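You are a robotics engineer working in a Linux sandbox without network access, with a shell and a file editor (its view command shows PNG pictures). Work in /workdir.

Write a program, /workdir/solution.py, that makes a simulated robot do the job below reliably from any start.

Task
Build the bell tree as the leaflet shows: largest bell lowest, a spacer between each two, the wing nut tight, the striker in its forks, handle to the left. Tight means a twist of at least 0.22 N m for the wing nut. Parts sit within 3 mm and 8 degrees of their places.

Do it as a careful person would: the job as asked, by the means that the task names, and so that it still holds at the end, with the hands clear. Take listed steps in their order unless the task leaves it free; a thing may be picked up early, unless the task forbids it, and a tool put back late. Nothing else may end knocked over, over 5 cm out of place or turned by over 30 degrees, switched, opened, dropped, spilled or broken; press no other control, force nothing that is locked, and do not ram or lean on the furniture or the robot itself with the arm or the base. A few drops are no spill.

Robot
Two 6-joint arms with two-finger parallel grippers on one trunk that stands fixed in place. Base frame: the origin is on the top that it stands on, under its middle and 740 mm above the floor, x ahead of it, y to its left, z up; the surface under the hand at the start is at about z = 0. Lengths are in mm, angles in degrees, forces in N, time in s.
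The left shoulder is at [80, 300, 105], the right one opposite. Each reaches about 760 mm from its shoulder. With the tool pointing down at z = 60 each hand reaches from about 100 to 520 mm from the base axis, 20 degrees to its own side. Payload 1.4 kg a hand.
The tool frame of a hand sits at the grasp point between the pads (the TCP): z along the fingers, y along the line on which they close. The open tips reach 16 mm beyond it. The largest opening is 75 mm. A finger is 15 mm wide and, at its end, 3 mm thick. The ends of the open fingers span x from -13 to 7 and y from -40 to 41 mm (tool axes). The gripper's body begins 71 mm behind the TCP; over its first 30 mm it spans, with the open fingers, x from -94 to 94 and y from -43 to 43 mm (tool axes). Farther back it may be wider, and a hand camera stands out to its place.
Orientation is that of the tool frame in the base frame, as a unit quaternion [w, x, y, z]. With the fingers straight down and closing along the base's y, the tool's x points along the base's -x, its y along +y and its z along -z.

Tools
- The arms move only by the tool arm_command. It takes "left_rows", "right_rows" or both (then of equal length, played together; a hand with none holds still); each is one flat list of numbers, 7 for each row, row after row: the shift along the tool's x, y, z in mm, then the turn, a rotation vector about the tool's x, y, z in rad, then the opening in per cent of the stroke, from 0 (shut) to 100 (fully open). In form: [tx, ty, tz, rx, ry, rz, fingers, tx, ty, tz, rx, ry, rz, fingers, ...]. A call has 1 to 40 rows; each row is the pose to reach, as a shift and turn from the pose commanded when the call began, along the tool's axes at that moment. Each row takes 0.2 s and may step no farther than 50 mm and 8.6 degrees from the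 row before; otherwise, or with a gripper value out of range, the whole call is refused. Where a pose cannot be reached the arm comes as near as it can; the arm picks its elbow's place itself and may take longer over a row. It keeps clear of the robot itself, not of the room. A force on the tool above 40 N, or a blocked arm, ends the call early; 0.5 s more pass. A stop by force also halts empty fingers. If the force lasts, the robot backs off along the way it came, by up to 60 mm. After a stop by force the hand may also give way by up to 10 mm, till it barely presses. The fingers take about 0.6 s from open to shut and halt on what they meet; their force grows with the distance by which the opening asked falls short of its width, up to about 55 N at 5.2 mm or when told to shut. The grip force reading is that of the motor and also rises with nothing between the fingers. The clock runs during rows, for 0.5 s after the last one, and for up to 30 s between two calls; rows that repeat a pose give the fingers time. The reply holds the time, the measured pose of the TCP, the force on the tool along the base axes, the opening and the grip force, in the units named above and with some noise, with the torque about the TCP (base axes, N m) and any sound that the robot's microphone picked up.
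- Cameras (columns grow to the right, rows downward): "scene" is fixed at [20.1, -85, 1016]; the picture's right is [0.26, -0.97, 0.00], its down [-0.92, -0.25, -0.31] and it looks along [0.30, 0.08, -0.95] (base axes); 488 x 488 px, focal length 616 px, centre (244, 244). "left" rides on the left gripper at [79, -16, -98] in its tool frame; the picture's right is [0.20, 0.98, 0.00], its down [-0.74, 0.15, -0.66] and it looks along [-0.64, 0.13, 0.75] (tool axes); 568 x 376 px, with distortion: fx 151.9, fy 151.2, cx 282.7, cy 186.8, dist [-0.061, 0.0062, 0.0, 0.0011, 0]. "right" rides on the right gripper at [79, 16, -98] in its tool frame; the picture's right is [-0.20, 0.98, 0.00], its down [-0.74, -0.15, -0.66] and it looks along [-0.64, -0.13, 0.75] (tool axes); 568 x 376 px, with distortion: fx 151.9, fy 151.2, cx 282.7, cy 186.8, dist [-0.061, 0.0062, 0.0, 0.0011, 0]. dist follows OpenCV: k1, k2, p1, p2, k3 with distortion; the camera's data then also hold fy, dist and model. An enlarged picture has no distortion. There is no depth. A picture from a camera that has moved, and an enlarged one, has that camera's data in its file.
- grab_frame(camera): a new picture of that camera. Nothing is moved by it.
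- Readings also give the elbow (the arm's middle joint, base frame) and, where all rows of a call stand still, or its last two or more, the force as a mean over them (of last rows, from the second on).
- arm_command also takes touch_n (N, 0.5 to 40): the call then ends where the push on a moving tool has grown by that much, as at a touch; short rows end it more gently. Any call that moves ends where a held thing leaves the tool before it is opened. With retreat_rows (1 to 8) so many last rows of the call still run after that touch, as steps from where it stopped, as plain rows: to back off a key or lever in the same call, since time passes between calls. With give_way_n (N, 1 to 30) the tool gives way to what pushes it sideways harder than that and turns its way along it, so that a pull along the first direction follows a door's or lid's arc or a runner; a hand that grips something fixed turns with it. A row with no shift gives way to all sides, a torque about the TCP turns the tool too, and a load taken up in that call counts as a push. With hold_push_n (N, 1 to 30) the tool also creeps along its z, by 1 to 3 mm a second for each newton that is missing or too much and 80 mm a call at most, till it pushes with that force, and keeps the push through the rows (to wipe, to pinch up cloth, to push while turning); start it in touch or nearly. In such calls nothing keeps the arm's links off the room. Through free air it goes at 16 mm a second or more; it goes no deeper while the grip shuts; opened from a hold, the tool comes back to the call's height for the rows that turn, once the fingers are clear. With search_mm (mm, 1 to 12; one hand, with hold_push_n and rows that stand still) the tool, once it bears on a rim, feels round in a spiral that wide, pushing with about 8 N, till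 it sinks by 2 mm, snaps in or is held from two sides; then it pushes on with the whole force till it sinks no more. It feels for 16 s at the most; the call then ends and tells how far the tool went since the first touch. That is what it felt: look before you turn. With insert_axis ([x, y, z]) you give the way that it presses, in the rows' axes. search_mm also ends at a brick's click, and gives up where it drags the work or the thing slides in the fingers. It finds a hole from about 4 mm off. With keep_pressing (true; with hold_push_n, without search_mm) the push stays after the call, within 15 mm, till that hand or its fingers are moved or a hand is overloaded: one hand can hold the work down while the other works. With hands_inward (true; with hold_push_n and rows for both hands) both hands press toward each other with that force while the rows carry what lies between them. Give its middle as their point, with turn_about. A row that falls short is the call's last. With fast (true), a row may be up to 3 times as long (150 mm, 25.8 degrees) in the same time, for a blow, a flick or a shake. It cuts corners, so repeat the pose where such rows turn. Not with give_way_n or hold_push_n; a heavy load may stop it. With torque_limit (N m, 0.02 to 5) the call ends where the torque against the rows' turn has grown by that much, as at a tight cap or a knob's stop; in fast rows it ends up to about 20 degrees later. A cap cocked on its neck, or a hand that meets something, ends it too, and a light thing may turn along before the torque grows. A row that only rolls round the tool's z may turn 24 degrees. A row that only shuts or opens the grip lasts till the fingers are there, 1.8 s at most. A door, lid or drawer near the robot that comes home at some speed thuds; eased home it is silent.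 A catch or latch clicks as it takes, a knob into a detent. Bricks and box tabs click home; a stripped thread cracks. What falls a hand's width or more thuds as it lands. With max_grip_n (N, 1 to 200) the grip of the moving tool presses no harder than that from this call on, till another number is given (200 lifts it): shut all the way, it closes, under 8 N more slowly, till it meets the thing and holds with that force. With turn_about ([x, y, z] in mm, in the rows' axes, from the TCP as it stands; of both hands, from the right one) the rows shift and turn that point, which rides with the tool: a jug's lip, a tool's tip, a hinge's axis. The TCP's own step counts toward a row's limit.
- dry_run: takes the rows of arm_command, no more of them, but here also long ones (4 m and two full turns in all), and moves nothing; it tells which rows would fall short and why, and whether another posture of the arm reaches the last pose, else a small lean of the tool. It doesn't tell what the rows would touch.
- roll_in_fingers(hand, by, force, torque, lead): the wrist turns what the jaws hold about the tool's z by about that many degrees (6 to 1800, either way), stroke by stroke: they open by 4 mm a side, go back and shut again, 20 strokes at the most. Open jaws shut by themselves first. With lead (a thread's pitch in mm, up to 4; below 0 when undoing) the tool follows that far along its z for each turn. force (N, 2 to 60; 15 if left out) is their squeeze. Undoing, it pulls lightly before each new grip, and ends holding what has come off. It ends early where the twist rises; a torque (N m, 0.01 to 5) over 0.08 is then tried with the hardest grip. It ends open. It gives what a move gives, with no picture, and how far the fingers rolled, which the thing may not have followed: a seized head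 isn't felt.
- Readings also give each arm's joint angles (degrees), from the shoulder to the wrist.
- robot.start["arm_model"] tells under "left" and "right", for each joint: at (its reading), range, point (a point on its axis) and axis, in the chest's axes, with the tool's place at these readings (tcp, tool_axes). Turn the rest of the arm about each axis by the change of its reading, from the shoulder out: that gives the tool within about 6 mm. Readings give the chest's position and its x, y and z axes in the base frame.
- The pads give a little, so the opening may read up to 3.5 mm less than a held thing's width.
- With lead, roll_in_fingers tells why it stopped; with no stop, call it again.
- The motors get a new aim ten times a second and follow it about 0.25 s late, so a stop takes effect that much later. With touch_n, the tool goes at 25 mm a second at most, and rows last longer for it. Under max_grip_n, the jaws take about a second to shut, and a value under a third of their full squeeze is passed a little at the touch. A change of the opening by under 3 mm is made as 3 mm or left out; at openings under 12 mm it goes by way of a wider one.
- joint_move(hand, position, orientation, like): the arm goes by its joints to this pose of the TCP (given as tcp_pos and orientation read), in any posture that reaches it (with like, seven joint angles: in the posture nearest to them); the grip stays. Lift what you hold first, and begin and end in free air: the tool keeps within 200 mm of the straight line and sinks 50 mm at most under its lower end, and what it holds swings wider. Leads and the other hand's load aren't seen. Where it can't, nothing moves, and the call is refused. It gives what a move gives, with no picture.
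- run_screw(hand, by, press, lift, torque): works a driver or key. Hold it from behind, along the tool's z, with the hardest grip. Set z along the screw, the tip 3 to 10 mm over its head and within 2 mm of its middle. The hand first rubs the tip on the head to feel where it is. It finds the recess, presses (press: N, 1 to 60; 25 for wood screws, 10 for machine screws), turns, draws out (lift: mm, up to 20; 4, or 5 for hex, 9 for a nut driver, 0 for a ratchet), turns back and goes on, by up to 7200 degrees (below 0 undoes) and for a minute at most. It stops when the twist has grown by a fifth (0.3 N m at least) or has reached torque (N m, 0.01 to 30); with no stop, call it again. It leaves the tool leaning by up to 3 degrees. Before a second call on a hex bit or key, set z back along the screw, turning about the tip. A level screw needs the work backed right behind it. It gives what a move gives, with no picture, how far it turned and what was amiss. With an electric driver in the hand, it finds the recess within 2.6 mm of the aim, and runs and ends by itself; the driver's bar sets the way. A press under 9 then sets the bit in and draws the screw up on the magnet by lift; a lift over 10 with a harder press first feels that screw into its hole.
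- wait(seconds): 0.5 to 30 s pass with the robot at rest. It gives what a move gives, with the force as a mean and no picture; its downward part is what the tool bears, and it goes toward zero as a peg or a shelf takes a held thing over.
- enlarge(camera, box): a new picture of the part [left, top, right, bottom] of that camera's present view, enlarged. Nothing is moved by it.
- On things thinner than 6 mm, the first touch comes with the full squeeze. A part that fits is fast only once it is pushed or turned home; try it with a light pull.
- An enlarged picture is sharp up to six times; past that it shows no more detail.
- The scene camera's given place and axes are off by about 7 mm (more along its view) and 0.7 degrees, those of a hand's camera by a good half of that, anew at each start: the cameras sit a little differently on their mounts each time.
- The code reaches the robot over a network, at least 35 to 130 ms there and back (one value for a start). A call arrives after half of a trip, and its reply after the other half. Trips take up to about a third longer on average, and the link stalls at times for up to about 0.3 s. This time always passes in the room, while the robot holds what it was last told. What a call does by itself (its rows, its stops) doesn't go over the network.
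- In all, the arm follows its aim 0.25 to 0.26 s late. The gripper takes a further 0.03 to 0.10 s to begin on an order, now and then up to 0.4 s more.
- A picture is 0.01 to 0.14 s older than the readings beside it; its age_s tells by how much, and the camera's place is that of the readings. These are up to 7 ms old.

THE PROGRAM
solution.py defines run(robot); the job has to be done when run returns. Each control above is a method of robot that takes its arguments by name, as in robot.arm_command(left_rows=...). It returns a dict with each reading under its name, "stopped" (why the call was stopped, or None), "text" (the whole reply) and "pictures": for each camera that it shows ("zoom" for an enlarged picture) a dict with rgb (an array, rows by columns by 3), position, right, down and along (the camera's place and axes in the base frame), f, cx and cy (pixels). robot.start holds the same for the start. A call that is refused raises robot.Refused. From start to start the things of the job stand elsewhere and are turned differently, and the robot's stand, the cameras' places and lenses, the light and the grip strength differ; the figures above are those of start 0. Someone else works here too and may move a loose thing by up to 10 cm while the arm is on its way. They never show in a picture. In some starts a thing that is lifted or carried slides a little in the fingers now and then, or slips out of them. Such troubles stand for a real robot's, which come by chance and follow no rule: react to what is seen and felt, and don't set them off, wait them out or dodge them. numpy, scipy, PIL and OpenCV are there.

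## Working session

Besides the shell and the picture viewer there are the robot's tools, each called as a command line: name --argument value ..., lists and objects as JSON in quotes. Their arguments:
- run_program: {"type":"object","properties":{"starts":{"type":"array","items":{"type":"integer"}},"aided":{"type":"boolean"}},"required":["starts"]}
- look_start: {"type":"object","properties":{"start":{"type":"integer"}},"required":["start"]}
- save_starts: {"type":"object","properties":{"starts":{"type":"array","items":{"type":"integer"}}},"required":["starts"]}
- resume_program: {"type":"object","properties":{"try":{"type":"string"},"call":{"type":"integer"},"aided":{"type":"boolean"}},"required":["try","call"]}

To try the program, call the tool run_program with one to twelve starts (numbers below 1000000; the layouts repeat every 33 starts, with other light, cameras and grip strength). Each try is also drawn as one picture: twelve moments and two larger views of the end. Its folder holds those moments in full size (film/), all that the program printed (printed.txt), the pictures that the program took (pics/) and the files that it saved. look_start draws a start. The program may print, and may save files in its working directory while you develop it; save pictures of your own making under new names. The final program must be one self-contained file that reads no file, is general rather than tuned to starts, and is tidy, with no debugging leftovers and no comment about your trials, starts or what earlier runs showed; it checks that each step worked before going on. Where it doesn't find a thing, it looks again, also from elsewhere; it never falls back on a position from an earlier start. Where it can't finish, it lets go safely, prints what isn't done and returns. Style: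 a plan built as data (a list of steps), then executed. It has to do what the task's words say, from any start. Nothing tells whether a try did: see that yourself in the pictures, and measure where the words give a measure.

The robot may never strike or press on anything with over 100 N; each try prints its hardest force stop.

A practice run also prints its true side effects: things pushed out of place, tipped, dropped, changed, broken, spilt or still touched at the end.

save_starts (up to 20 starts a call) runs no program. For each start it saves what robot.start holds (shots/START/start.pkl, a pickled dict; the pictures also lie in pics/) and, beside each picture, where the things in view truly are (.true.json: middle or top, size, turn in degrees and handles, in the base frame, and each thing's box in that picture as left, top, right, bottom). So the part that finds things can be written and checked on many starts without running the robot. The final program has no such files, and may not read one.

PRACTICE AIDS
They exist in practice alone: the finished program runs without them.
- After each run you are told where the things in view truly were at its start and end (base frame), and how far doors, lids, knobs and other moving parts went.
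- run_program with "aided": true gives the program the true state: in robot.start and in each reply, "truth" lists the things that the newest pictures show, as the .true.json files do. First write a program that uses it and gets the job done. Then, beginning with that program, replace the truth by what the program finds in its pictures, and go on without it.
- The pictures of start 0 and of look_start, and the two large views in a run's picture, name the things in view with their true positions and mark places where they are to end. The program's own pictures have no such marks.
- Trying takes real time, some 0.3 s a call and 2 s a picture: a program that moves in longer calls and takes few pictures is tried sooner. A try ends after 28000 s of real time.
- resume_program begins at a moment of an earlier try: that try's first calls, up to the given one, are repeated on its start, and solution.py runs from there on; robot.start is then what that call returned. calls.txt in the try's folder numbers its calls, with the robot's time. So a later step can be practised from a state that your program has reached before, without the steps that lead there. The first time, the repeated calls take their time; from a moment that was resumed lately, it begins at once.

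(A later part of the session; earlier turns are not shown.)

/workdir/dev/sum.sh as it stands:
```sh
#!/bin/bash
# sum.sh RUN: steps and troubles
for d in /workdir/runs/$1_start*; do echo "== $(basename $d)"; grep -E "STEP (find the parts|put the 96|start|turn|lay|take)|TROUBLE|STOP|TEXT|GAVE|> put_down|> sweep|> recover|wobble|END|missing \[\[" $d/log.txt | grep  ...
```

```bash
cd /workdir && dev/sum.sh 042 120 | head -150
```

```text
== 042_start37
41 65s STEP find the parts
61 85s STEP put the 96 mm bell on the rod
159 198s wobble -> None  
   (x6)
497 553s > sweep 64 mm bell<[ 744.8 -301.5   -0.9] y-0 t0>
502 563s > sweep 64 mm bell<[ 747.1 -297.5    5.5] y0 t1>
538 609s wobble -> None  
652 724s STEP start the wing nut on the thread
672 747s > put_down left
742 827s STEP turn the wing nut tight
757 850s  STOP stopped in row 20 (right hand): the torque grew by the amount asked; the commanded pose is
983 1322s  STOP stopped in row 30 (right hand): the torque grew by the amount asked; the commanded pose is
988 1328s STEP lay the striker in its forks
999 1341s > put_down right
   (x6)
1044 1406s GAVE UP the right arm finds no clear way
1044 1406s > put_down right
1056 1422s END cpu 196
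== 042_start53
40 68s STEP find the parts
63 90s STEP put the 96 mm bell on the rod
300 377s wobble -> None  
   (x2)
415 504s > put_down left
499 607s wobble -> None  
   (x2)
568 681s > sweep spacer<[109.  359.9   1. ] y-0 t0>
568 681s TROUBLE in sweep no hand can get at the spacer 
573 690s > sweep spacer<[109.  359.9   1. ] y-0 t0>
573 690s TROUBLE in sweep no hand can get at the spacer 
577 696s > sweep spacer<[109.  359.9   1. ] y-0 t0>
577 696s TROUBLE in sweep no hand can get at the spacer 
581 702s > sweep spacer<[109.  359.9   1. ] y-0 t0>
581 702s TROUBLE in sweep no hand can get at the spacer 
585 708s > sweep spacer<[109.  359.9   1. ] y-0 t0>
585 708s TROUBLE in sweep no hand can get at the spacer 
589 713s > sweep spacer<[109.  359.9   1. ] y-0 t0>
589 713s TROUBLE in sweep no hand can get at the spacer 
593 719s GAVE UP no hand can get at the spacer
594 722s END cpu 135
== 042_start54
47 76s STEP find the parts
68 95s STEP put the 96 mm bell on the rod
98 137s wobble -> None  
   (x7)
586 690s > put_down left
619 740s wobble -> None  
   (x2)
688 810s STEP start the wing nut on the thread
769 899s STEP turn the wing nut tight
799 951s  STOP stopped in row 25 (right hand): the torque grew by the amount asked; the commanded pose is
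810 976s  STOP stopped in row 40 (right hand): the torque grew by the amount asked; the commanded pose is
852 1055s  STOP stopped in row 22 (right hand): the torque grew by the amount asked; the commanded pose is
976 1302s  STOP stopped in row 40 (right hand): the torque grew by the amount asked; the commanded pose is
   (x2)
1028 1407s  STOP stopped in row 24 (right hand): the torque grew by the amount asked; the commanded pose is
1039 1428s  STOP stopped in row 20 (right hand): the torque grew by the amount asked; the commanded pose is
1045 1436s STEP lay the striker in its forks
1068 1466s > put_down right
1108 1523s STEP take the hands away
1109 1529s END cpu 201
== 042_start58
40 66s STEP find the parts
64 92s STEP put the 96 mm bell on the rod
91 131s wobble -> None  
   (x3)
530 615s > put_down left
628 726s STEP start the wing nut on the thread
664 772s  STOP stopped in row 6 (left hand): the held thing left the tool; the commanded pose is now the 
664 772s  TEXT heard: thud 
664 772s TROUBLE in enter the left hand was stopped 
   (x2)
743 896s SURVEY 14 missing [[nut 0]] stand <[352.4 -10.9   0. ] y-123 t0>
805 1002s SURVEY 14 missing [[nut 0]] stand <[352.4 -10.9   0. ] y-123 t0>
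856 1096s SURVEY 14 missing [[nut 0]] stand <[352.4 -10.9   0. ] y-123 t0>
911 1193s SURVEY 14 missing [[nut 0]] stand <[352.4 -10.9   0. ] y-123 t0>
915 1198s GAVE UP the nut is not found
916 1201s END cpu 224
== 042_start59
37 60s STEP find the parts
63 98s STEP put the 96 mm bell on the rod
185 238s wobble -> None  
   (x4)
494 571s > sweep 64 mm bell<[ 763.7 -296.6   -0.1] y0 t0>
586 675s wobble -> None  
644 734s STEP start the wing nut on the thread
730 824s TROUBLE in enter the nut does not go on the rod 
823 917s STEP turn the wing nut tight
1077 1444s  STOP stopped in row 4 (right hand): the torque grew by the amount asked; the commanded pose is 
1082 1450s STEP lay the striker in its forks
   (x3)
1238 1624s STEP take the hands away
1239 1629s END cpu 221
== 042_start60
43 62s STEP find the parts
63 78s STEP put the 96 mm bell on the rod
230 252s wobble -> None  
   (x3)
529 570s > sweep 64 mm bell<[ 717.5 -347.5    1.7] y0 t0>
530 577s  STOP stopped in row 18 (right hand): the arm was blocked; the commanded pose is now the measure
530 577s TROUBLE in sweep the right arm was stopped on its way 
535 583s > sweep 64 mm bell<[ 717.5 -347.5    1.7] y0 t0>
540 588s > sweep 64 mm bell<[ 722.  -346.3    3.1] y0 t1>
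667 717s wobble -> None  
   (x2)
761 809s STEP start the wing nut on the thread
776 827s > put_down right
779 836s  STOP stopped in row 5 (right hand): the held thing left the tool; the commanded pose is now the
779 836s TROUBLE in put_down the right hand was stopped 
894 959s STEP turn the wing nut tight
919 1000s  STOP stopped in row 8 (right hand): the torque grew by the amount asked; the commanded pose is 
964 1073s  STOP stopped in row 7 (right hand): the torque grew by the amount asked; the commanded pose is 
1000 1130s  STOP stopped in row 5 (right hand): the torque grew by the amount asked; the commanded pose is 
1036 1186s  STOP stopped in row 8 (right hand): the torque grew by the amount asked; the commanded pose is 
1070 1239s  STOP stopped in row 7 (right hand): the torque grew by the amount asked; the commanded pose is 
1105 1297s  STOP stopped in row 13 (right hand): the torque grew by the amount asked; the commanded pose is
1131 1334s  STOP stopped in row 5 (right hand): the torque grew by the amount asked; the commanded pose is 
1176 1408s  STOP stopped in row 6 (right hand): the torque grew by the amount asked; the commanded pose is 
1240 1512s  STOP stopped in row 8 (right hand): the torque grew by the amount asked; the commanded pose is 
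1274 1567s  STOP stopped in row 7 (right hand): the torque grew by the amount asked; the commanded pose is 
1300 1606s  STOP stopped in row 5 (right hand): the torque grew by the amount asked; the commanded pose is 
1316 1627s STEP lay the striker in its forks
1333 1650s > put_down right
   (x2)
1368 1699s TROUBLE in take the right arm finds no clear way 
1372 1705s TROUBLE in take the right arm finds no clear way 
1414 1755s STOP stopped in row 1 (right hand): the force on the tool passed its limit at 40 N (the reading
1420 1761s STEP take the hands away
1421 1764s END cpu 221
== 042_start67
38 58s STEP find the parts
66 87s STEP put the 96 mm bell on the rod
106 140s wobble -> None  
   (x6)
553 664s > put_down left
653 777s STEP start the wing nut on the thread
683 818s  STOP stopped in row 6 (left hand): the held thing left the tool; the commanded pose is now the 
683 818s TROUBLE in enter the left hand was stopped 
686 822s  STOP stopped in row 4 (left hand): the held thing left the tool; the commanded pose is now the 
701 835s TROUBLE in enter the nut slipped 
710 844s STEP turn the wing nut tight
728 868s  STOP stopped in row 5 (right hand): the torque grew by the amount asked; the commanded pose is 
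744 892s  STOP stopped in row 4 (right hand): the torque grew by the amount asked; the commanded pose is 
780 948s  STOP stopped in row 9 (right hand): the torque grew by the amount asked; the commanded pose is 
834 1036s  STOP stopped in row 10 (right hand): the torque grew by the amount asked; the commanded pose is
849 1056s  STOP stopped in row 6 (right hand): the torque grew by the amount asked; the commanded pose is 
915 1162s  STOP stopped in row 7 (right hand): the torque grew by the amount asked; the commanded pose is 
940 1200s  STOP stopped in row 5 (right hand): the torque grew by the amount asked; the commanded pose is 
955 1224s  STOP stopped in row 11 (right hand): the torque grew by the amount asked; the commanded pose is
```

```bash
cd /workdir && cat src/j_ways.py src/f_plan.py
```

```text
# ---------------------------------------------------------------- ways to take a part and to bring it somewhere

HOVER = 45.0
WIDE = 62.0
NUT_START = 174.0
STRIKER_PLACE = np.array([-7.5, FORK_Y, FORK_FLOOR + 3])
PAD = np.array([(x, 0, z) for z in np.arange(-8, 16.1, 0.5) for x in np.linspace(5, -6.1 - 0.89 * (16 - z), 24)])


def pinch(point, depth, heading, lean):
    """The tool's pose with a point between the middles of the pads, and their lowest corner depth mm under it."""
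    R = aim(heading, lean)
    pad = PAD @ R.T
    chord = pad[np.abs(pad[:, 2] - pad[:, 2].min() - depth) < 0.5]
    return Pose(point - (chord.min(0) + chord.max(0)) / 2, R)


def heading_of(tool):
    return bearing(tool.R[:, 1]) - 90


class Grasp:
    """A way for an arm to take a part: by a point of it where it has some width, at a turn from its own direction."""

    def __init__(self, arm, point, depth, width, turned, lean):
        self.arm, self.point, self.depth, self.width, self.turned, self.lean = arm, point, depth, width, turned, lean
        self.opening = width + 19

    def pose(self, part):
        facing = part.pose.yaw if part.upright else bearing(part.pose.R[:, 2])
        return pinch(part.pose(self.point), self.depth, facing + self.turned, self.lean)

    def held(self, part):
        return self.pose(part).inverse() @ part.pose


def all_grasps(arm, part):
    turns, leans = (0, 180), (-34, -24, -12, 0, 15, 25, 30, 35, 40, 45, 50, 55)
    if part.kind == 'striker':
        holds, leans = [(x * X, 5.5, 15 if x < -45 else 5) for x in (-76, -58, 0, 15, 62)], (-25, -10, 5, 20, 35)
    elif not part.upright:
        above = part.pose(16.5 * Z)[2] - part.world()[:, 2].min()
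        holds, leans = [(16.5 * Z, above - 1, 42) if part.kind == 'nut' else (5 * Z, 5, 19)], (-40, -32, -15, 15, 34, 42)
    elif part.kind == 'nut':
        holds = [(5.5 * Z, 3.5, 2 * HUB_RADIUS)]
    else:
        holds, turns = [((part.neck + 4.5) * Z, 3, 2 * SPACER_RADIUS)], range(0, 360, 10)
    return [Grasp(arm, *hold, turned, lean) for hold in holds for turned in turns for lean in leans]


def on_rod(stand, part, held, heading, height):
    """The tool's pose, at a heading, with the part that it holds round the rod and its seat at a height."""
    tool = Pose(ROD + Z * (height - part.seat)) @ held.inverse()
    return stand @ tool.turned(rot_z(heading - stand.yaw - heading_of(tool)), ROD)


def in_forks(stand, held, roll, above=0.0):
    return stand @ Pose(STRIKER_PLACE + above * Z, rot_x(roll)) @ held.inverse()


def ease(space, poses, least=5.0):
    """How well an arm can take some poses, by the room and by the joints' freedom; None where it cannot."""
    room, spare = 14.0, 18.0
    for pose in poses:
        room = min(room, space.room_at(pose, 2.5 if space.arm.part else 5))
        if room < least:
            return None
        spare = min(spare, joint_room(space.arm.solve(pose)))
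    return room + 0.5 * spare


def best_of(choices):
    """The best of some (merit, choice), leaving out those without a merit; (None, None) if none is left."""
    return max((pair for pair in choices if pair[0] is not None), key=lambda pair: pair[0], default=(None, None))


def longest_run(values, good):
    runs = [list(run) for passes, run in itertools.groupby(values, good) if passes]
    return max(runs, key=len, default=[])


class Planner:
    """Chooses grasps and places by the room that the arms have. Nothing moves here."""

    def __init__(self, bench):
        self.bench = bench
        self.failures = []

    def space(self, arm, opening, **options):
        """An arm's room. A hand that already holds a part may use up the allowance for its sitting askew."""
        space = self.bench.space(arm, opening, other=parked(self.bench.other(arm)), **options)
        space.hand[:, 3] -= 3 * bool(arm.part)
        return space

    def headings(self, arm, step):
        outward = bearing(self.bench.stand.pose(ROD) - arm_base(arm.hand))
        return outward + step * np.arange(-(100 // step), 100 // step + 1)

    def grasps(self, part):
        """The grasps for which there is room, with their merits, the best first."""
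        found, others = [], np.array(self.bench.solids(but=part))
        for arm in self.bench.workers():
            spaces = {}
            for grasp in all_grasps(arm, part):
                if grasp.opening not in spaces:
                    spaces[grasp.opening] = self.space(arm, grasp.opening, but=part)
                pose = grasp.pose(part)
                merit = ease(spaces[grasp.opening], [pose, pose.shifted(HOVER * Z), pose.shifted(HOVER / 2 * Z)])
                if merit is not None:
                    sight = np.linspace(pose(arm.mount.p) + HOVER * Z, part.pose(grasp.point), 9)
                    merit += min(gaps_to(others, sight).min(), 8) + min(spaces[grasp.opening].berth(pose) - 20, 0)
                    merit -= max(size(pose.p - arm_base(arm.hand)) - 450, 0) / 50
                    merit -= sum(8 * np.exp(-(pose_gap(pose, failed) / 30) ** 2) for failed in self.failures)
                    found.append((merit, grasp))
        return sorted(found, key=lambda pair: -pair[0])

    def accepted(self, grasp, part):
        """Whether the arm will go to a grasp; it is asked where the hand comes near the robot's body."""
        pose, arm = grasp.pose(part), grasp.arm
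        inward = 5 * unit((arm_base(arm.hand) - pose.p) * [1, 1, 0])
        return self.space(arm, grasp.opening).berth(pose) > 30 or not any(
            arm.refuses(pose.shifted(inward + height * Z)) for height in (-4, HOVER / 2, HOVER))

    def rod_way(self, arm, part, held, opening):
        """The merit and (heading, drop) of the best way to let a held part down the rod."""
        stand = self.bench.stand
        tight, roomy = self.space(arm, opening - 19, but=part), self.space(arm, opening, but=part, rod=False)

        def poses(heading, drop):
            heights = stand.level() + drop, ROD_TOP + part.seat + 22, (stand.level() + ROD_TOP) / 2
            return [on_rod(stand.pose, part, held, heading, height) for height in heights]

        headings = self.headings(arm, 10)
        for drop in (3, 6, 10, 15, 20, 26, 32, 39, 46):
            merit, heading = best_of((ease(roomy, poses(heading, drop)), heading) for heading in headings
                                     if tight.room_at(poses(heading, drop)[0], 1) > 4.5)
            if merit is not None:
                return merit - 0.3 * drop, (heading, drop)
        return None, None

    def nut_way(self, arm, part, held, opening):
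        """The merit and (first heading, last heading) of the best way to start a held nut on the thread."""
        space, stand = self.space(arm, opening, but=part, rod=False), self.bench.stand.pose
        arc = longest_run(self.headings(arm, 10), lambda heading: ease(
            space, [on_rod(stand, part, held, heading, height) for height in (NUT_START - 8, ROD_TOP + 22)]))
        return (min(len(arc), 11) * 2.0, (arc[-1], max(arc[0], arc[-1] - 120))) if len(arc) > 5 else (None, None)

    def fork_way(self, arm, part, held, opening):
        """The merit and the roll of the best way to lay the held striker in its forks, if it can be with an edge up."""
        space, stand = self.space(arm, opening - 9, but=part), self.bench.stand.pose
        ways = [(ease(space, [in_forks(stand, held, roll, above) for above in (0, 20, HOVER)]), roll)
                for roll in range(-50, 51, 10)]
        return best_of((merit and merit - 15 * (abs(roll) != 30), roll) for merit, roll in ways)

    def way(self, arm, part, held, opening):
        return {'nut': self.nut_way, 'striker': self.fork_way}.get(part.kind, self.rod_way)(arm, part, held, opening)

    def direct(self, part, known):
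        """The merit and the best grasp with which a part can go straight to its place; known keeps the ways."""
        choices = []
        for merit, grasp in self.grasps(part) if part.upright else []:
            key = grasp.arm, grasp.lean, grasp.point[0], grasp.turned * (part.kind == 'striker')
            if key not in known:
                known[key] = self.way(grasp.arm, part, grasp.held(part), grasp.opening)[0]
            choices += [(merit + known[key], grasp)] if known[key] else []
        choices.sort(key=lambda choice: -choice[0])
        return next((choice for choice in choices if self.accepted(choice[1], part)), (None, None))

    def free_spots(self, part):
        """Free spots of the table, those first that are handy to the arm that is nearest to the stand."""
        bench = self.bench
        spots = block(np.arange(120, 620, 30), np.arange(-480, 481, 30), [10])
        room = gaps_to(np.array(bench.solids(but=part) + ROBOT_SOLIDS), spots).min(1) - max(part.width, 40) / 2
        foot = min((arm_base(arm.hand) for arm in bench.workers()), key=lambda foot: size(foot - bench.stand.pose(ROD)))
        merit = (np.minimum(room, 50) - np.abs(np.linalg.norm((spots - foot)[:, :2], axis=1) - 330) / 3
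                 - np.linalg.norm(spots - part.pose.p, axis=1) / 10)
        usable = (room > 18) & (inside_by(bench.fence(), spots[:, :2]) > 135)
        return spots[usable][np.argsort(-merit[usable])]

    def table_ways(self, arm, part, held, opening):
        """The tool's poses at which a held part can be set down upright, with the part as it will then rest."""
        space = self.space(arm, opening, but=part, load=carried(held, part.balls()))
        leans = sorted(range(-42, 56, 2), key=lambda lean: Pose(R=aim(0, lean) @ held.R).tilt)
        leans = [lean for lean in leans if Pose(R=aim(0, lean) @ held.R).tilt < (1.5 if part.upright else 36)] or leans[:1]
        for spot in self.free_spots(part)[:60:2]:
            for aside in (0, 45, -45, 90, -90):
                for lean in leans[::3]:
                    R = aim(bearing(spot - arm_base(arm.hand)) + aside, lean) @ held.R
                    tool = part.resting(spot, R).pose @ held.inverse()
                    tool = tool.shifted(max(1.5 - tool(PAD)[:, 2].min(), 0) * Z)
                    if ease(space, [tool, tool.shifted(HOVER * Z)], 8) and space.berth(tool) > 20:
                        yield tool, part.resting(spot, swing(R[:, 2], Z) @ R)
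                        break

    def table_way(self, arm, part, held, opening, known):
        """Where to set a held part down so that it can then go straight to its place: (tool's pose, part) or None."""
        for tool, lying in itertools.islice(self.table_ways(arm, part, held, opening), 25):
            with self.bench.supposing(part, lying.pose):
                if self.direct(part, known)[1]:
                    return tool, lying
        return None

    def detour(self, part, known):
        """A grasp and a way to set a part down where it can be taken better; (None, None) if there is none."""
        tried = set()
        for _, grasp in self.grasps(part):
            key = grasp.arm, grasp.lean, grasp.point[0], grasp.turned * (part.kind == 'striker' or not part.upright)
            if key not in tried and len(tried) < 12 and self.accepted(grasp, part):
                tried.add(key)
                way = self.table_way(grasp.arm, part, grasp.held(part), grasp.opening, known)
                if way:
                    return grasp, way
        return None, None

    def sweep_way(self, part):
        """An arm, its pose with its lower finger beside a far part's neck, and a shift that sweeps the part nearer.

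        The hand lies nearly level and is rolled, which lifts its camera off the table.
        """
        ways, neck, others = [], part.pose(part.neck * Z), np.array(self.bench.solids(but=part))
        for arm in self.bench.workers():
            space, outward = self.space(arm, WIDE, but=part), bearing(neck - arm_base(arm.hand))
            for aside, lean, roll in itertools.product((-28, -20, -12, 12, 20, 28), (60, 65, 70, 75), (-50, -35, 35, 50)):
                R = aim(outward + aside, lean) @ rot_z(roll)
                lower, along = -np.sign(R[2, 1]), rot_z(outward + aside) @ X
                push = rot_z(90 * np.sign(aside)) @ along
                tool = Pose(neck + 9 * along - (BOSS_RADIUS + 6) * push + Z - R @ [5, lower * WIDE / 2, 16], R)
                shift = 65 * rot_z(18 * np.sign(aside)) @ push
                path = part.pose(10 * Z) + np.linspace(0, 1, 5)[:, None] * shift
                if lower * R[:, 1] @ push < 0 and gaps_to(others, path).min() > max(part.width, 20) / 2 + 4:
                    merit = ease(space, [tool, tool.shifted(25 * Z), tool.shifted(shift)], 8)
                    ways.append((merit and merit + abs(aside) / 4 - lean / 5, (arm, tool, shift)))
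        return best_of(ways)[1]

    def turning_way(self, part):
        """The arm, its lean and its range of headings that give the longest strokes at the nut."""
        ways, nut = [], self.bench.stand.pose(ROD + Z * (THREAD_FOOT + 8))
        for arm, lean in itertools.product(self.bench.workers(), (25, 30, 35, 40, 45, 50)):
            space = self.space(arm, WIDE, but=part, rod=False)
            arc = longest_run(self.headings(arm, 4), lambda heading: ease(
                space, [pinch(nut + Z * rise, 5, heading, lean) for rise in (0, 8)], 8))
            if arc:
                ways.append((min(arc[-1] - arc[0], 116) - abs(lean - 30) / 4, (arm, lean, arc[0], arc[-1])))
        return best_of(ways)[1]
# ---------------------------------------------------------------- keeping clear

def solid(pose, middle, half=(0, 0), height=(0, 0), radius=0.0):
    """An upright prism over a rectangle whose corners are rounded by a radius."""
    return np.r_[pose(np.r_[middle, 0])[:2], np.mean(height), cos(pose.yaw), sin(pose.yaw), half,
                 np.ptp(height) / 2, radius]


def gaps_to(solids, points):
    """The distance of each point to each solid."""
    d = points[..., None, :] - solids[:, :3]
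    c, s = solids[:, 3], solids[:, 4]
    u = np.maximum(np.abs(d[..., 0] * c + d[..., 1] * s) - solids[:, 5], 0)
    v = np.maximum(np.abs(d[..., 1] * c - d[..., 0] * s) - solids[:, 6], 0)
    side, top = np.hypot(u, v) - solids[:, 8], np.abs(d[..., 2]) - solids[:, 7]
    return np.hypot(np.maximum(side, 0), np.maximum(top, 0)) + np.minimum(np.maximum(side, top), 0)


ROBOT_SOLIDS = [solid(Pose(), (0, 0), height=(0, 1100), radius=32), solid(Pose(), (0, 0), height=(0, 60), radius=58),
                *(solid(Pose(), arm_base(hand)[:2], height=(0, 125), radius=38) for hand in SIDE)]
# The arms' own control keeps the hands out of these wider bodies.
BERTHS = np.array([*ROBOT_SOLIDS[:2], *(solid(Pose(), arm_base(hand)[:2], height=(0, 147), radius=59) for hand in SIDE),
                   *(solid(Pose(), arm_base(hand)[:2], (0, 85), (0, 56), 52) for hand in SIDE)])
LOOSE_HEIGHT = 36.0
FINGER_BALLS = np.array([(2.5, 2, 13.5, 2.5), (-4, 2, 13.5, 2.5), (1, 3, 4, 4), (-12, 3, 4, 4), (-1, 4, -8, 6),
                         (-21, 4, -8, 6), (-5, 9, -27, 10), (-33, 9, -27, 10), (-9, 14, -54, 15), (-42, 14, -54, 15),
                         (-74, 14, -62, 15)])
BODY_BALLS = np.array([(x, y, -88, 19) for x in (-12, -44, -76) for y in (-46, -15, 15, 46)] +
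                      [(x, 0, -74, 11) for x in range(-84, -10, 12)] + [(-44, 0, -122, 36), (-44, 0, -162, 38)])


def hand_balls(arm, opening):
    """Balls (x, y, z, radius) in the tool's frame that cover the gripper and its camera."""
    fingers = FINGER_BALLS + [0, opening / 2, 0, 0]
    eye = np.array([79.0, -16.0 * SIDE[arm.hand], -98.0])
    stalk = [(*(eye + ([-10, 0, -125] - eye) * share), 8) for share in (0.3, 0.5, 0.7)]
    return np.vstack([fingers, fingers * [1, -1, 1, 1], BODY_BALLS, [(*eye, 19)], stalk])


def link_balls(arm, q):
    shoulder, elbow, wrist, middle = arm_chain(arm.hand, q + arm.errors[:6])[0]
    upper = [(*(shoulder + (elbow - shoulder) * share), 40) for share in (0, 0.2, 0.4, 0.6, 0.8, 1)]
    fore = [(*(elbow + (wrist - elbow) * share), 50) for share in (0.2, 0.4, 0.6, 0.8)]
    return np.array([*upper, *fore, (*wrist, 40), (*middle, 40)])


def carried(pose, balls):
    return np.c_[pose(balls[:, :3]), balls[:, 3]]


def ball_gap(a, b):
    return (np.linalg.norm(a[:, None, :3] - b[:, :3], axis=2) - a[:, 3:] - b[:, 3]).min()


class Space:
    """The room that an arm has, with its fingers at some opening and with what it holds.

    The hand keeps within a fence, since walls may stand at the table's edges.
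    """

    def __init__(self, arm, other, solids, fence, opening, load):
        self.arm, self.solids, self.fence = arm, np.array(solids + ROBOT_SOLIDS), fence
        self.hand = np.vstack([hand_balls(arm, opening), np.reshape(load, (-1, 4))])
        self.load_count = len(load)
        self.other = np.vstack([link_balls(other, other.q), carried(other.pose, hand_balls(other, other.opening))])
        self.other[:, 3] += 22

    def room(self, q, floor=LOOSE_HEIGHT):
        """The least gap between the arm at these readings and anything else.

        The gap to the floor is left out for the fingers and their load where that floor is the table itself.
        """
        if joint_room(q) < 0.5:
            return -99.0
        links, hand = link_balls(self.arm, q), carried(self.arm.place(q), self.hand)
        balls = np.vstack([hand, links[3:]])
        low = balls if floor else hand[2 * len(FINGER_BALLS):len(hand) - self.load_count]
        outer = np.vstack([hand, links[-2:]])
        return min((gaps_to(self.solids, balls[:, :3]) - balls[:, 3:]).min(), ball_gap(balls, self.other),
                   ball_gap(hand, links[:5]), (low[:, 2] - low[:, 3]).min() - floor,
                   (inside_by(self.fence, outer[:, :2]) - outer[:, 3]).min())

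    def room_at(self, pose, spare=4.0):
        """The gap at a working pose; it counts only if the joints have some degrees to spare there."""
        q = self.arm.solve(pose)
        return self.room(q, 0) if joint_room(q) > spare else -99.0

    def berth(self, pose):
        """How far the hand at a pose is from where the arm's own control would stop it."""
        hand = carried(pose, self.hand)
        return (gaps_to(BERTHS, hand[:, :3]) - hand[:, 3:]).min()

    def leeway(self, q):
        return min(self.room(q), self.berth(self.arm.place(q)) + 12)

    def passable(self, a, b, need):
        count = int(np.ceil(joint_distance(a, b) / 20)) + 1
        shares = sorted(np.arange(1, count) / count, key=lambda share: abs(share - 0.5))
        return all(self.leeway(q) > need(q) for q in (a + (b - a) * share for share in shares))

    def route(self, goal, margin=22.0):
        """Joint readings that lead to a goal in the clear, by way of poses drawn at random where need be."""
        ends = [(self.arm.place(q).p, self.leeway(q)) for q in (self.arm.q, goal)]

        def need(q):
            p = self.arm.place(q).p
            return min(margin, *(room - 3 + 0.25 * size(p - end) for end, room in ends))

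        nodes, blocked, clear = [self.arm.q, goal], set(), set()
        random = np.random.RandomState(0)
        for _ in range(5):
            cost = np.array([[joint_distance(a, b) + 80 for a in nodes] for b in nodes])
            while True:
                for i, j in blocked:
                    cost[i, j] = cost[j, i] = 0
                before = dijkstra(cost, indices=0, return_predecessors=True)[1]
                if before[1] < 0:
                    break
                path = [1]
                while path[0]:
                    path.insert(0, before[path[0]])
                for hop in sorted(set(zip(path, path[1:])) - clear):
                    if not self.passable(nodes[hop[0]], nodes[hop[1]], need):
                        blocked.add(hop)
                        break
                    clear.add(hop)
                else:
                    return [nodes[i] for i in path[1:]]
            drawn = (self.detour(nodes[0], goal, random) for _ in range(400))
            nodes += itertools.islice((q for q in drawn if joint_room(q) > 3 and self.leeway(q) > need(q)), 20)
        return None

    def detour(self, a, b, random):
        pose = self.arm.place(a + (b - a) * np.clip(random.uniform(-0.3, 1.3), 0, 1))
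        outward = unit((pose.p - arm_base(self.arm.hand)) * [1, 1, 0])
        shift = Z * random.uniform(10, 220) + outward * random.uniform(-130, 70) + random.normal(0, 20, 3)
        level = pose.towards(Pose(pose.p, aim(bearing(outward), 35)), random.uniform(0, 1))
        return self.arm.solve(level.shifted(shift))


def joint_distance(a, b):
    return size((a - b) * [8, 7, 7, 4, 3, 2])
```

```bash
cd /workdir && cat src/i_bench.py
```

```text
# ---------------------------------------------------------------- the bench: what is where, and the way there

KIT = [('bell', width) for width in BELL_WIDTHS] + [('spacer', 0)] * 5 + [('nut', 0), ('striker', 0)]
ROD_TIP = ROD + Z * ROD_TOP
STAND_MARKS = np.vstack([block((-85, 85), (-68, 68), [7]), block([0], [ROD[1]], (60, 120, ROD_TOP))])


def level(pose):
    return Pose([*pose.p[:2], 0], rot_z(pose.yaw))


def adjust(sightings):
    """Fit the arms' errors to their sightings (arm, readings, pose from the tool) of the stand.

    Gives the errors by arm, the stand's pose and the worst misfit.
    """
    arms, mark = list(dict.fromkeys(arm for arm, _, _ in sightings)), ROD + Z * 120
    homes = {arm: Pose([380, 290 * SIDE[arm.hand], 80], DOWN) for arm in arms}

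    def unpack(x):
        return dict(zip(arms, np.split(x[3:], len(arms)))), Pose([*x[:2], 0], rot_z(x[2]))

    def misses(x):
        (errors, stand), out = unpack(x), []
        for arm, q, seen in sightings:
            found = true_pose(arm.hand, q, errors[arm]) @ seen
            out += [(found(mark) - stand(mark)) / 1.2, turn_of(found.R @ stand.R.T) / 0.3]
        for arm, home in homes.items():
            at_home = true_pose(arm.hand, joints_for(arm.hand, home), errors[arm])
            out += [errors[arm] / ERROR_SIZES, (at_home.p - home.p) / 4]
        return np.concatenate(out)

    arm, q, seen = sightings[-1]
    last = arm.place(q) @ seen
    result = least_squares(misses, np.concatenate([last.p[:2], [last.yaw], *(arm.errors for arm in arms)]))
    return *unpack(result.x), np.abs(result.fun[:6 * len(sightings)]).max()


class Bench:
    def __init__(self, robot):
        self.robot = robot
        self.arms = [Arm(robot, hand) for hand in SIDE]
        self.posts = [p for arm in self.arms for p in (arm.pose.p, arm_base(arm.hand))]
        self.table = np.zeros((0, 3))
        self.leaflet, self.stand, self.parts, self.fitted = None, None, [], []
        self.random = np.random.RandomState(0)

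    def other(self, arm):
        return next(other for other in self.arms if other is not arm)

    def solids(self, but=None, rod=True):
        solids = self.stand.solids(rod) if self.stand else [solid(Pose(), (400, 0), (900, 900), (0, ROD_TOP))]
        solids += leaflet_solids(self.leaflet) if self.leaflet else []
        return solids + [body for part in self.parts + self.fitted
                         if part is not but and part not in self.stand.stack for body in part.solids()]

    def fence(self):
        """The outline of the table that was seen, and of a margin round the robot and the things of the job."""
        margin = (np.array(self.posts)[:, None] + lathe([(120, 0)], 16)).reshape(-1, 3)
        return cv2.convexHull(np.float32(np.vstack([margin, self.table]))[:, :2].copy())[:, 0]

    def space(self, arm, opening=None, but=None, load=(), other=None, rod=True):
        opening = max(arm.opening, arm.asked_opening) if opening is None else opening
        return Space(arm, other or self.other(arm), self.solids(but, rod), self.fence(), opening, load)

    @contextlib.contextmanager
    def supposing(self, part, pose):
        before, part.pose = part.pose, pose
        yield
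        part.pose = before

    def travel(self, arm, pose, within=None):
        goal = arm.solve(pose)
        load = carried(arm.held, arm.part.balls()) if arm.part else ()
        route = self.space(arm, load=load).route(goal) if joint_room(goal) > 0 else None
        if route is None:
            raise Trouble(f'the {arm.hand} arm finds no clear way')
        if not arm.follow([q for q in route[:-1] for _ in range(2)] + route[-1:], hold=2):
            raise Trouble(f'the {arm.hand} arm was stopped on its way')
        if within:
            arm.settle(pose, within)

    def park(self, arm):
        if pose_gap(arm.pose, parking(arm)) > 40:
            self.travel(arm, parking(arm))

    def look(self, arm, points, margin=1.15):
        view = arm.look(points, margin)
        return hide_robot(view, self.arms, view.depth(points).max())

    def overview(self, arm):
        return hide_robot(arm.picture(), self.arms)

    def clarity(self, arm, sees, pose, points):
        """How well the camera would show some points from a pose of the hand, from 0 to 1."""
        eye = pose(arm.mount.p)
        distance = np.linalg.norm(points - eye, axis=1)
        clear = sees(pose.inverse()(points)) & (eye[2] - points[:, 2] > 0.45 * distance * (points[:, 2] < 40))
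        if self.leaflet:
            line = points[:, None] + (eye - points[:, None]) * np.array([0.1, 0.25, 0.45, 0.7])[:, None]
            clear &= gaps_to(np.array(leaflet_solids(self.leaflet)), line).min((1, 2)) > 0
        for part in self.stand.stack[::2]:
            share = (part.pose.p[2] + 4 - points[:, 2:]) / (eye[2] - points[:, 2:])
            crossing = points + share * (eye - points) - part.pose.p
            clear &= (share[:, 0] < 0) | (np.linalg.norm(crossing, axis=1) > part.width / 2 + 3)
        return clear * np.clip(1.6 - distance / 400, 0, 1)

    def vantage(self, arm, points, weights=None, used=(), across=None):
        """A pose from which the camera shows the points well and that is unlike those used, and its merit.

        across is a direction along which the camera should not look.
        """
        weights = np.ones(len(points)) if weights is None else weights
        weights = weights / weights.sum()
        space, sees, best = self.space(arm, other=parked(self.other(arm))), arm.sight(arm.opening), (None, 0.0)
        for target in points[self.random.choice(len(points), 400, p=weights)]:
            heading = bearing(target - arm_base(arm.hand)) + self.random.normal(0, 45)
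            back, aside, height, lean = self.random.uniform([-40, -60, 110, 0], [260, 60, 300, 45])
            pose = Pose([*target[:2], height] - rot_z(heading) @ [back, aside, 0], aim(heading, lean))
            q = arm.solve(pose)
            if joint_room(q) > 4 and space.leeway(q) > (25 if arm.calibrated else 50):
                novelty = min([size(q - before) for before in used] + [45]) / 45
                merit = self.clarity(arm, sees, pose, points) @ weights * (0.5 + 0.5 * novelty)
                merit *= 1 if across is None else 1 - (unit(pose(arm.mount.p) - points.mean(0)) @ across) ** 2
                best = max(best, (pose, merit), key=lambda choice: choice[1])
        return best

    def view_from(self, arm, points, used, across=None):
        pose, merit = self.vantage(arm, points, used=used, across=across)
        if merit < 0.15:
            raise Trouble(f'the {arm.hand} camera gets no view of the stand')
        self.park(self.other(arm))
        self.travel(arm, pose)
        used.append(arm.q)

    def raise_hands(self):
        for arm in self.arms:
            if arm.pose.p[2] < 220:
                path = arm.line(arm.pose, arm.pose.shifted(30 * Z)) or [arm.q]
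                arm.follow(path + [path[-1] - [0, 28, 0, 0, 0, 0]])
            if not arm.follow([arm.solve(parking(arm))], hold=2):
                raise Trouble(f'the {arm.hand} arm does not come up')
            arm.grip(STROKE)

    def find_leaflet(self, views):
        """Set the leaflet's pose from pictures of the hands and a new one of the scene."""
        shape = self.robot.start['pictures']['scene']['rgb'].shape
        scene = self.robot.enlarge(camera='scene', box=[0, 0, *shape[1::-1]])['pictures']['zoom']
        self.leaflet = guess_leaflet([hide_robot(View(scene), self.arms), *views]) or self.leaflet
        self.posts += list(self.leaflet(block((-210, 210), [-20], [0]))) if self.leaflet else []

    def fit_stand(self, arm, guesses, doubt):
        """The stand as an arm's camera shows it near one of some poses, or None."""
        view = self.look(arm, np.vstack([pose(STAND_MARKS) for pose in guesses]), 1.1 + doubt / 100)
        if arm.part:
            hide_part(view, arm.load(), 4)
        best = fit_far(view, self.stand or Stand(Pose()), guesses, doubt)
        return best if min(best.support, best.evenness) > 0.66 and best.count > 60 and best.pose.tilt < 12 else None

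    def sight_stand(self, arm):
        """The stand's pose as an arm sees it, where it was or anywhere in view; None if it is not seen."""
        fit = None
        for doubt in (10, 30) if arm.calibrated else (20, 60):
            fit = fit or self.stand and self.fit_stand(arm, [self.stand.pose], doubt)
        guess = None if fit else guess_stand(self.overview(arm))
        if guess:
            fit = self.fit_stand(arm, [guess @ Pose(R=rot_z(yaw)) for yaw in (-4, 4, 176, 184)], 20)
        if not fit:
            return None
        self.stand = self.stand or Stand(Pose())
        self.stand.pose = level(fit.pose)
        self.posts += list(self.stand.pose(STAND_MARKS[:4]))
        return fit.pose

    def find_stand(self):
        self.find_leaflet([self.overview(arm) for arm in self.arms])
        for inward, arm in itertools.product((30, 0, 55, -12), self.arms):
            pose = parking(arm).turned(rot_z(-inward * SIDE[arm.hand]), arm_base(arm.hand))
            if self.space(arm).room_at(pose) > 30:
                self.travel(arm, pose)
                if self.leaflet is None:
                    self.find_leaflet([self.overview(arm)])
                found = self.sight_stand(arm)
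                if found:
                    return
                self.park(arm)
        raise Trouble('the stand is not found')

    def learn(self, sightings):
        """Take on the arms' errors and the stand's pose from those of some sightings that agree, and give these.

        One sighting that fits badly is left out; a gross misfit means that the stand was moved before the last.
        """
        misfit = adjust(sightings)[2]
        if misfit > 15:
            sightings = sightings[-1:]
        elif misfit > 4:
            sightings = min(itertools.combinations(sightings, len(sightings) - 1), key=lambda fewer: adjust(fewer)[2])
        errors, self.stand.pose, _ = adjust(sightings)
        for arm in errors:
            arm.errors = errors[arm]
        return list(sightings)

    def calibrate(self, arm):
        """Learn where an arm's camera and fingers truly are, from its fingertips and five views of the stand."""
        sightings, used, tips = [], [], False
        while len(sightings) < 5 and len(used) < 11:
            self.view_from(arm, self.stand.pose(STAND_MARKS), used)
            tips = tips or arm.find_fingertips()
            seen = tips and self.sight_stand(arm)
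            if seen:
                sightings = self.learn(sightings + [(arm, arm.q, arm.pose.inverse() @ seen)])
        arm.calibrated = len(sightings) >= 4
        return sightings * arm.calibrated

    def calibrate_arms(self):
        sightings, places = [], []
        for arm in sorted(self.arms, key=lambda arm: -size(arm_base(arm.hand) - self.stand.pose.p)):
            with contextlib.suppress(Trouble):
                sightings += self.calibrate(arm)
                places += [self.stand.pose] * arm.calibrated
        if not places:
            raise Trouble('neither camera shows the stand well enough')
        if len(places) == 2 and pose_gap(*places) < 22 and adjust(sightings)[2] < 6:
            self.learn(sightings)

    def workers(self):
        return [arm for arm in self.arms if arm.calibrated]

    def inspect(self, arm, guesses, doubt):
        """Which of some guessed parts an arm's camera shows, up to doubt mm from its place, or None."""
        first = guesses[0]
        around = block(*[(-doubt, doubt)] * 2, [0])
        view = self.look(arm, (np.vstack([part.pose(part.points[::9]) for part in guesses])[:, None] + around).reshape(-1, 3))
        distance = size(first.pose(first.middle) - view.pose.p)
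        for part in self.parts + self.fitted:
            if size(part.pose.p - first.pose.p) > 25 and size(part.pose(part.middle) - view.pose.p) < distance:
                view.hide(part.pose(part.points))
        return recognise(view, guesses, doubt)

    def sight_held(self, arm):
        """Set a held part's pose in the hand by a picture; tells whether the picture shows it."""
        view = self.look(arm, arm.load().world(), 1.3)
        view.pose = arm.mount
        fit = refit(view, arm.part.at(arm.held), (2.5, 0.5, 2.5, 1.5, 5, 1.5), arm.grasp.point)
        if fit.support > 0.6:
            arm.held = fit.pose
        return fit.support > 0.6

    def sight_near(self, arm, points):
        """The stand's pose as an arm sees it from near by, with a close look at some points of it; or None."""
        pose = self.stand.pose
        views = [self.look(arm, pose(STAND_MARKS), 1.2), self.look(arm, pose(points), 1.4)]
        for view in views if arm.part else []:
            hide_part(view, arm.load(), 3)
        fit = fit_near(views, self.stand)
        if fit.support < 0.62 or fit.count < 50:
            return None
        self.stand.pose = level(fit.pose)
        return fit.pose

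    def sight_fitted(self, arm, part, places, slack, support=0.55):
        """The pose at which an arm sees a part that should be near one of some places in the stand's frame; or None."""
        points = np.vstack([place(part.points) for place in places])
        stand = self.sight_near(arm, points) or self.sight_stand(arm)
        if stand is None:
            return None
        view = self.look(arm, stand(points), 1.3)
        view.pose = stand.inverse() @ view.pose
        if part.kind == 'striker' and view.pose.p[1] > FORK_Y:
            for piece in self.stand.shape():
                if piece.layer > 1:
                    view.hide(piece.points)
        plain = copy.copy(part)
        plain.shape = [Piece(piece.points, 'any' if part.kind == 'bell' else piece.edge) for piece in part.shape if piece.layer == 0]
        fit, place = max(((refit(view, plain.at(place), slack, part.middle), place) for place in places),
                         key=lambda pair: pair[0].support)
        near = size(fit.pose(part.middle) - place(part.middle)) < 1.5 * max(slack[:3]) + 0.5
        return stand @ fit.pose if fit.support > support and fit.count > 20 and near else None

    def missing(self):
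        kit = list(KIT)
        for part in self.parts + self.fitted:
            if (part.kind, part.width) in kit:
                kit.remove((part.kind, part.width))
        return kit

    def scan(self, arm):
        """Add to the known parts the missing ones that an arm's camera shows."""
        view = self.overview(arm)
        self.table = np.vstack([self.table, table_points(view)])
        for piece in self.stand.shape():
            view.hide(self.stand.pose(piece.points), 3)
        if self.leaflet:
            view.hide(self.leaflet(LEAFLET_CORNERS), 1)
        for kind in ('bell', 'striker', 'spacer', 'nut'):
            for part in self.parts + self.fitted:
                view.hide(part.pose(part.points), 3)
            for guesses in guess_parts(view, kind)[:8 if kind != 'nut' else 4] if kind in dict(self.missing()) else []:
                part = self.inspect(arm, guesses, 12) if kind in dict(self.missing()) else None
                if part and all(size(part.pose(part.middle) - known.pose(known.middle)) > 17 for known in self.parts):
                    self.parts = [known for known in self.parts if kind == 'spacer' or str(known) != str(part)] + [part]
                    self.posts += [part.pose(end) for end in (part.points.min(0), part.points.max(0))]
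        return view

    def survey(self, near=None, enough=None):
        """Look about from one place after another till no part is missing, beginning near a point."""
        enough = enough or (lambda: not self.missing())
        cells = block(np.arange(80, 800, 40), np.arange(-620, 540, 40), [0])
        cells = cells[np.min([np.linalg.norm(cells - arm_base(hand), axis=1) for hand in SIDE], 0) < 760]
        if self.leaflet:
            local = self.leaflet.inverse()(cells)
            cells = cells[local[:, 1] < np.where(np.abs(local[:, 0]) < 220, 0, 130)]
        distance = np.linalg.norm(cells - (self.stand.pose.p if near is None else near), axis=1)
        weights = np.exp(-(distance / (380 if near is None else 120)) ** 2) + 0.01
        views, used = [], {arm: [] for arm in self.arms}
        while not enough() and len(views) < 14:
            arm, (pose, merit) = max(((arm, self.vantage(arm, cells, weights, used[arm])) for arm in self.workers()),
                                     key=lambda choice: choice[1][1])
            if pose is None:
                break
            self.park(self.other(arm))
            self.travel(arm, pose)
            used[arm].append(arm.q)
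            views.append(self.scan(arm))
            weights = weights * (1 - 0.92 * self.clarity(arm, arm.sight(arm.opening), arm.pose, cells))
        return views

    def find_parts(self):
        self.find_leaflet(self.survey())


def parking(arm):
    return Pose(arm_base(arm.hand) + [210, 0, 165], aim(0, 30))


def parked(arm):
    """The arm as it will stand when it is out of the way."""
    ghost = copy.copy(arm)
    ghost.q = arm.solve(parking(arm))
    return ghost


def fit_far(view, stand, guesses, doubt):
    """Fit the stand by its plate first, and once more by all but its plate, whose shadow may mislead."""
    def fit(pieces, pose, reaches):
        return fit_outline([view], pieces, pose, [doubt] * 3 + [min(doubt / 6, 5)] * 3, anchor=20 * Z, reaches=reaches)

    shape, fits = stand.shape(), []
    for guess in guesses:
        pose = slide_outline(view, shape[:1], guess, doubt * view.f / max(view.depth(guess.p), 100))
        pose = fit([piece for piece in shape if piece.layer < 3], pose, (12, 8, 6, 4, 3)).pose
        fits.append(fit(shape, pose, (6, 4, 3, 2, 2)))
        fits.append(fit(shape, fit(shape[1:], fits[-1].pose, (8, 5, 3)).pose, (3, 2, 2)))
    return max(fits, key=lambda fit: fit.evenness * fit.count)


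def fit_near(views, stand):
    pose, shape = stand.pose, stand.shape()
    slack, anchor = (6, 6, 6, 0.7, 0.7, 2), ROD + 90 * Z
    start = slide_outline(views[0], shape, pose, 12 * views[0].f / size(pose(anchor) - views[0].pose.p))
    rough = fit_outline(views[:1], shape, Pose(start(anchor) - pose.R @ anchor, pose.R), slack, pose, anchor, (9, 6, 4, 3))
    return fit_outline(views, shape, rough.pose, slack, pose, anchor, (8, 5, 3, 2, 2))


def hide_part(view, part, margin=2):
    for piece in part.shape:
        view.hide(part.pose(piece.points), margin)


def coarse_copy(view, part):
    span = size(np.ptp(view.project(part.world()), axis=0))
    return view.shrunk(max(span / (110 if part.kind in ('nut', 'spacer') else 250), 1))


def refit(view, part, slack, anchor):
    """Fit a part that is known to be near its pose."""
    rough = fit_outline([coarse_copy(view, part)], part.shape, part.pose, slack, anchor=anchor, reaches=(12, 8, 5, 3, 2.5))
    return fit_outline([view], part.shape, rough.pose, slack, part.pose, anchor, reaches=(5, 3, 2, 2))


def fit_resting(view, coarse, part, doubt):
    """Fit a part that rests on the table up to doubt mm from its place, first in a coarser copy of the view."""
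    middle, eye = part.pose(part.middle), view.pose.p
    outer = [piece for piece in part.shape if piece.layer == 0]
    start, reaches = part.pose, (4, 3, 2)
    if doubt:
        slid = slide_outline(coarse, outer, part.pose, doubt * coarse.f / view.depth(middle))(part.middle)
        start = part.pose.shifted(eye + (slid - eye) * (middle - eye)[2] / min((slid - eye)[2], -1.0) - middle)
        reaches = (14, 9, 6, 4, 2.5)
    rough = fit_outline([coarse], part.shape, start, resting_slack(part), anchor=part.middle, reaches=reaches)
    return fit_outline([view], part.shape, rough.pose, resting_slack(part), start, part.middle, reaches=(5, 3, 2, 2))


def resting_slack(part):
    tilt = 0.7 if part.upright else 3.0
    return 8, 8, 4, tilt, tilt, 0.01 if part.upright and part.kind in ('bell', 'spacer') else 15.0


def recognise(view, guesses, doubt):
    """The guessed part whose outline a picture shows best, at its fitted pose; None if it shows none."""
    first, known = guesses[0], len(guesses) == 1
    coarse = coarse_copy(view, first)
    if first.kind == 'nut':
        guesses, doubt = guess_nut(view, first.pose(first.middle), doubt + 6), 0
    best, best_merit = None, 0.0
    for part in guesses:
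        fit = fit_resting(view, coarse, part, doubt)
        whole = view.within(view.project(fit.pose(part.points))).mean()
        pieces = [fit.shares.get(piece, 0) for piece in part.shape if piece.layer == 0][:1 if part.kind == 'bell' else 3]
        lifted = abs(fit.pose(part.middle)[2] - part.pose(part.middle)[2])
        if known and part.kind == 'striker':
            whole, pieces, lifted = min(whole / 0.4, 1), sorted(pieces)[1:], lifted / 2
        merit = (fit.support + np.mean(pieces)) / 2 * min(fit.count / 25, 1) * whole - lifted / 80
        if merit > best_merit:
            best, best_merit = part.at(fit.pose), merit
        if merit > 0.9:
            break
    if best_merit < 0.66:
        return None
    return best.at(best.pose @ Pose(R=rot_z(180))) if best.kind == 'nut' and best.pose.R[:, 0] @ first.pose.R[:, 0] < 0 else best
```

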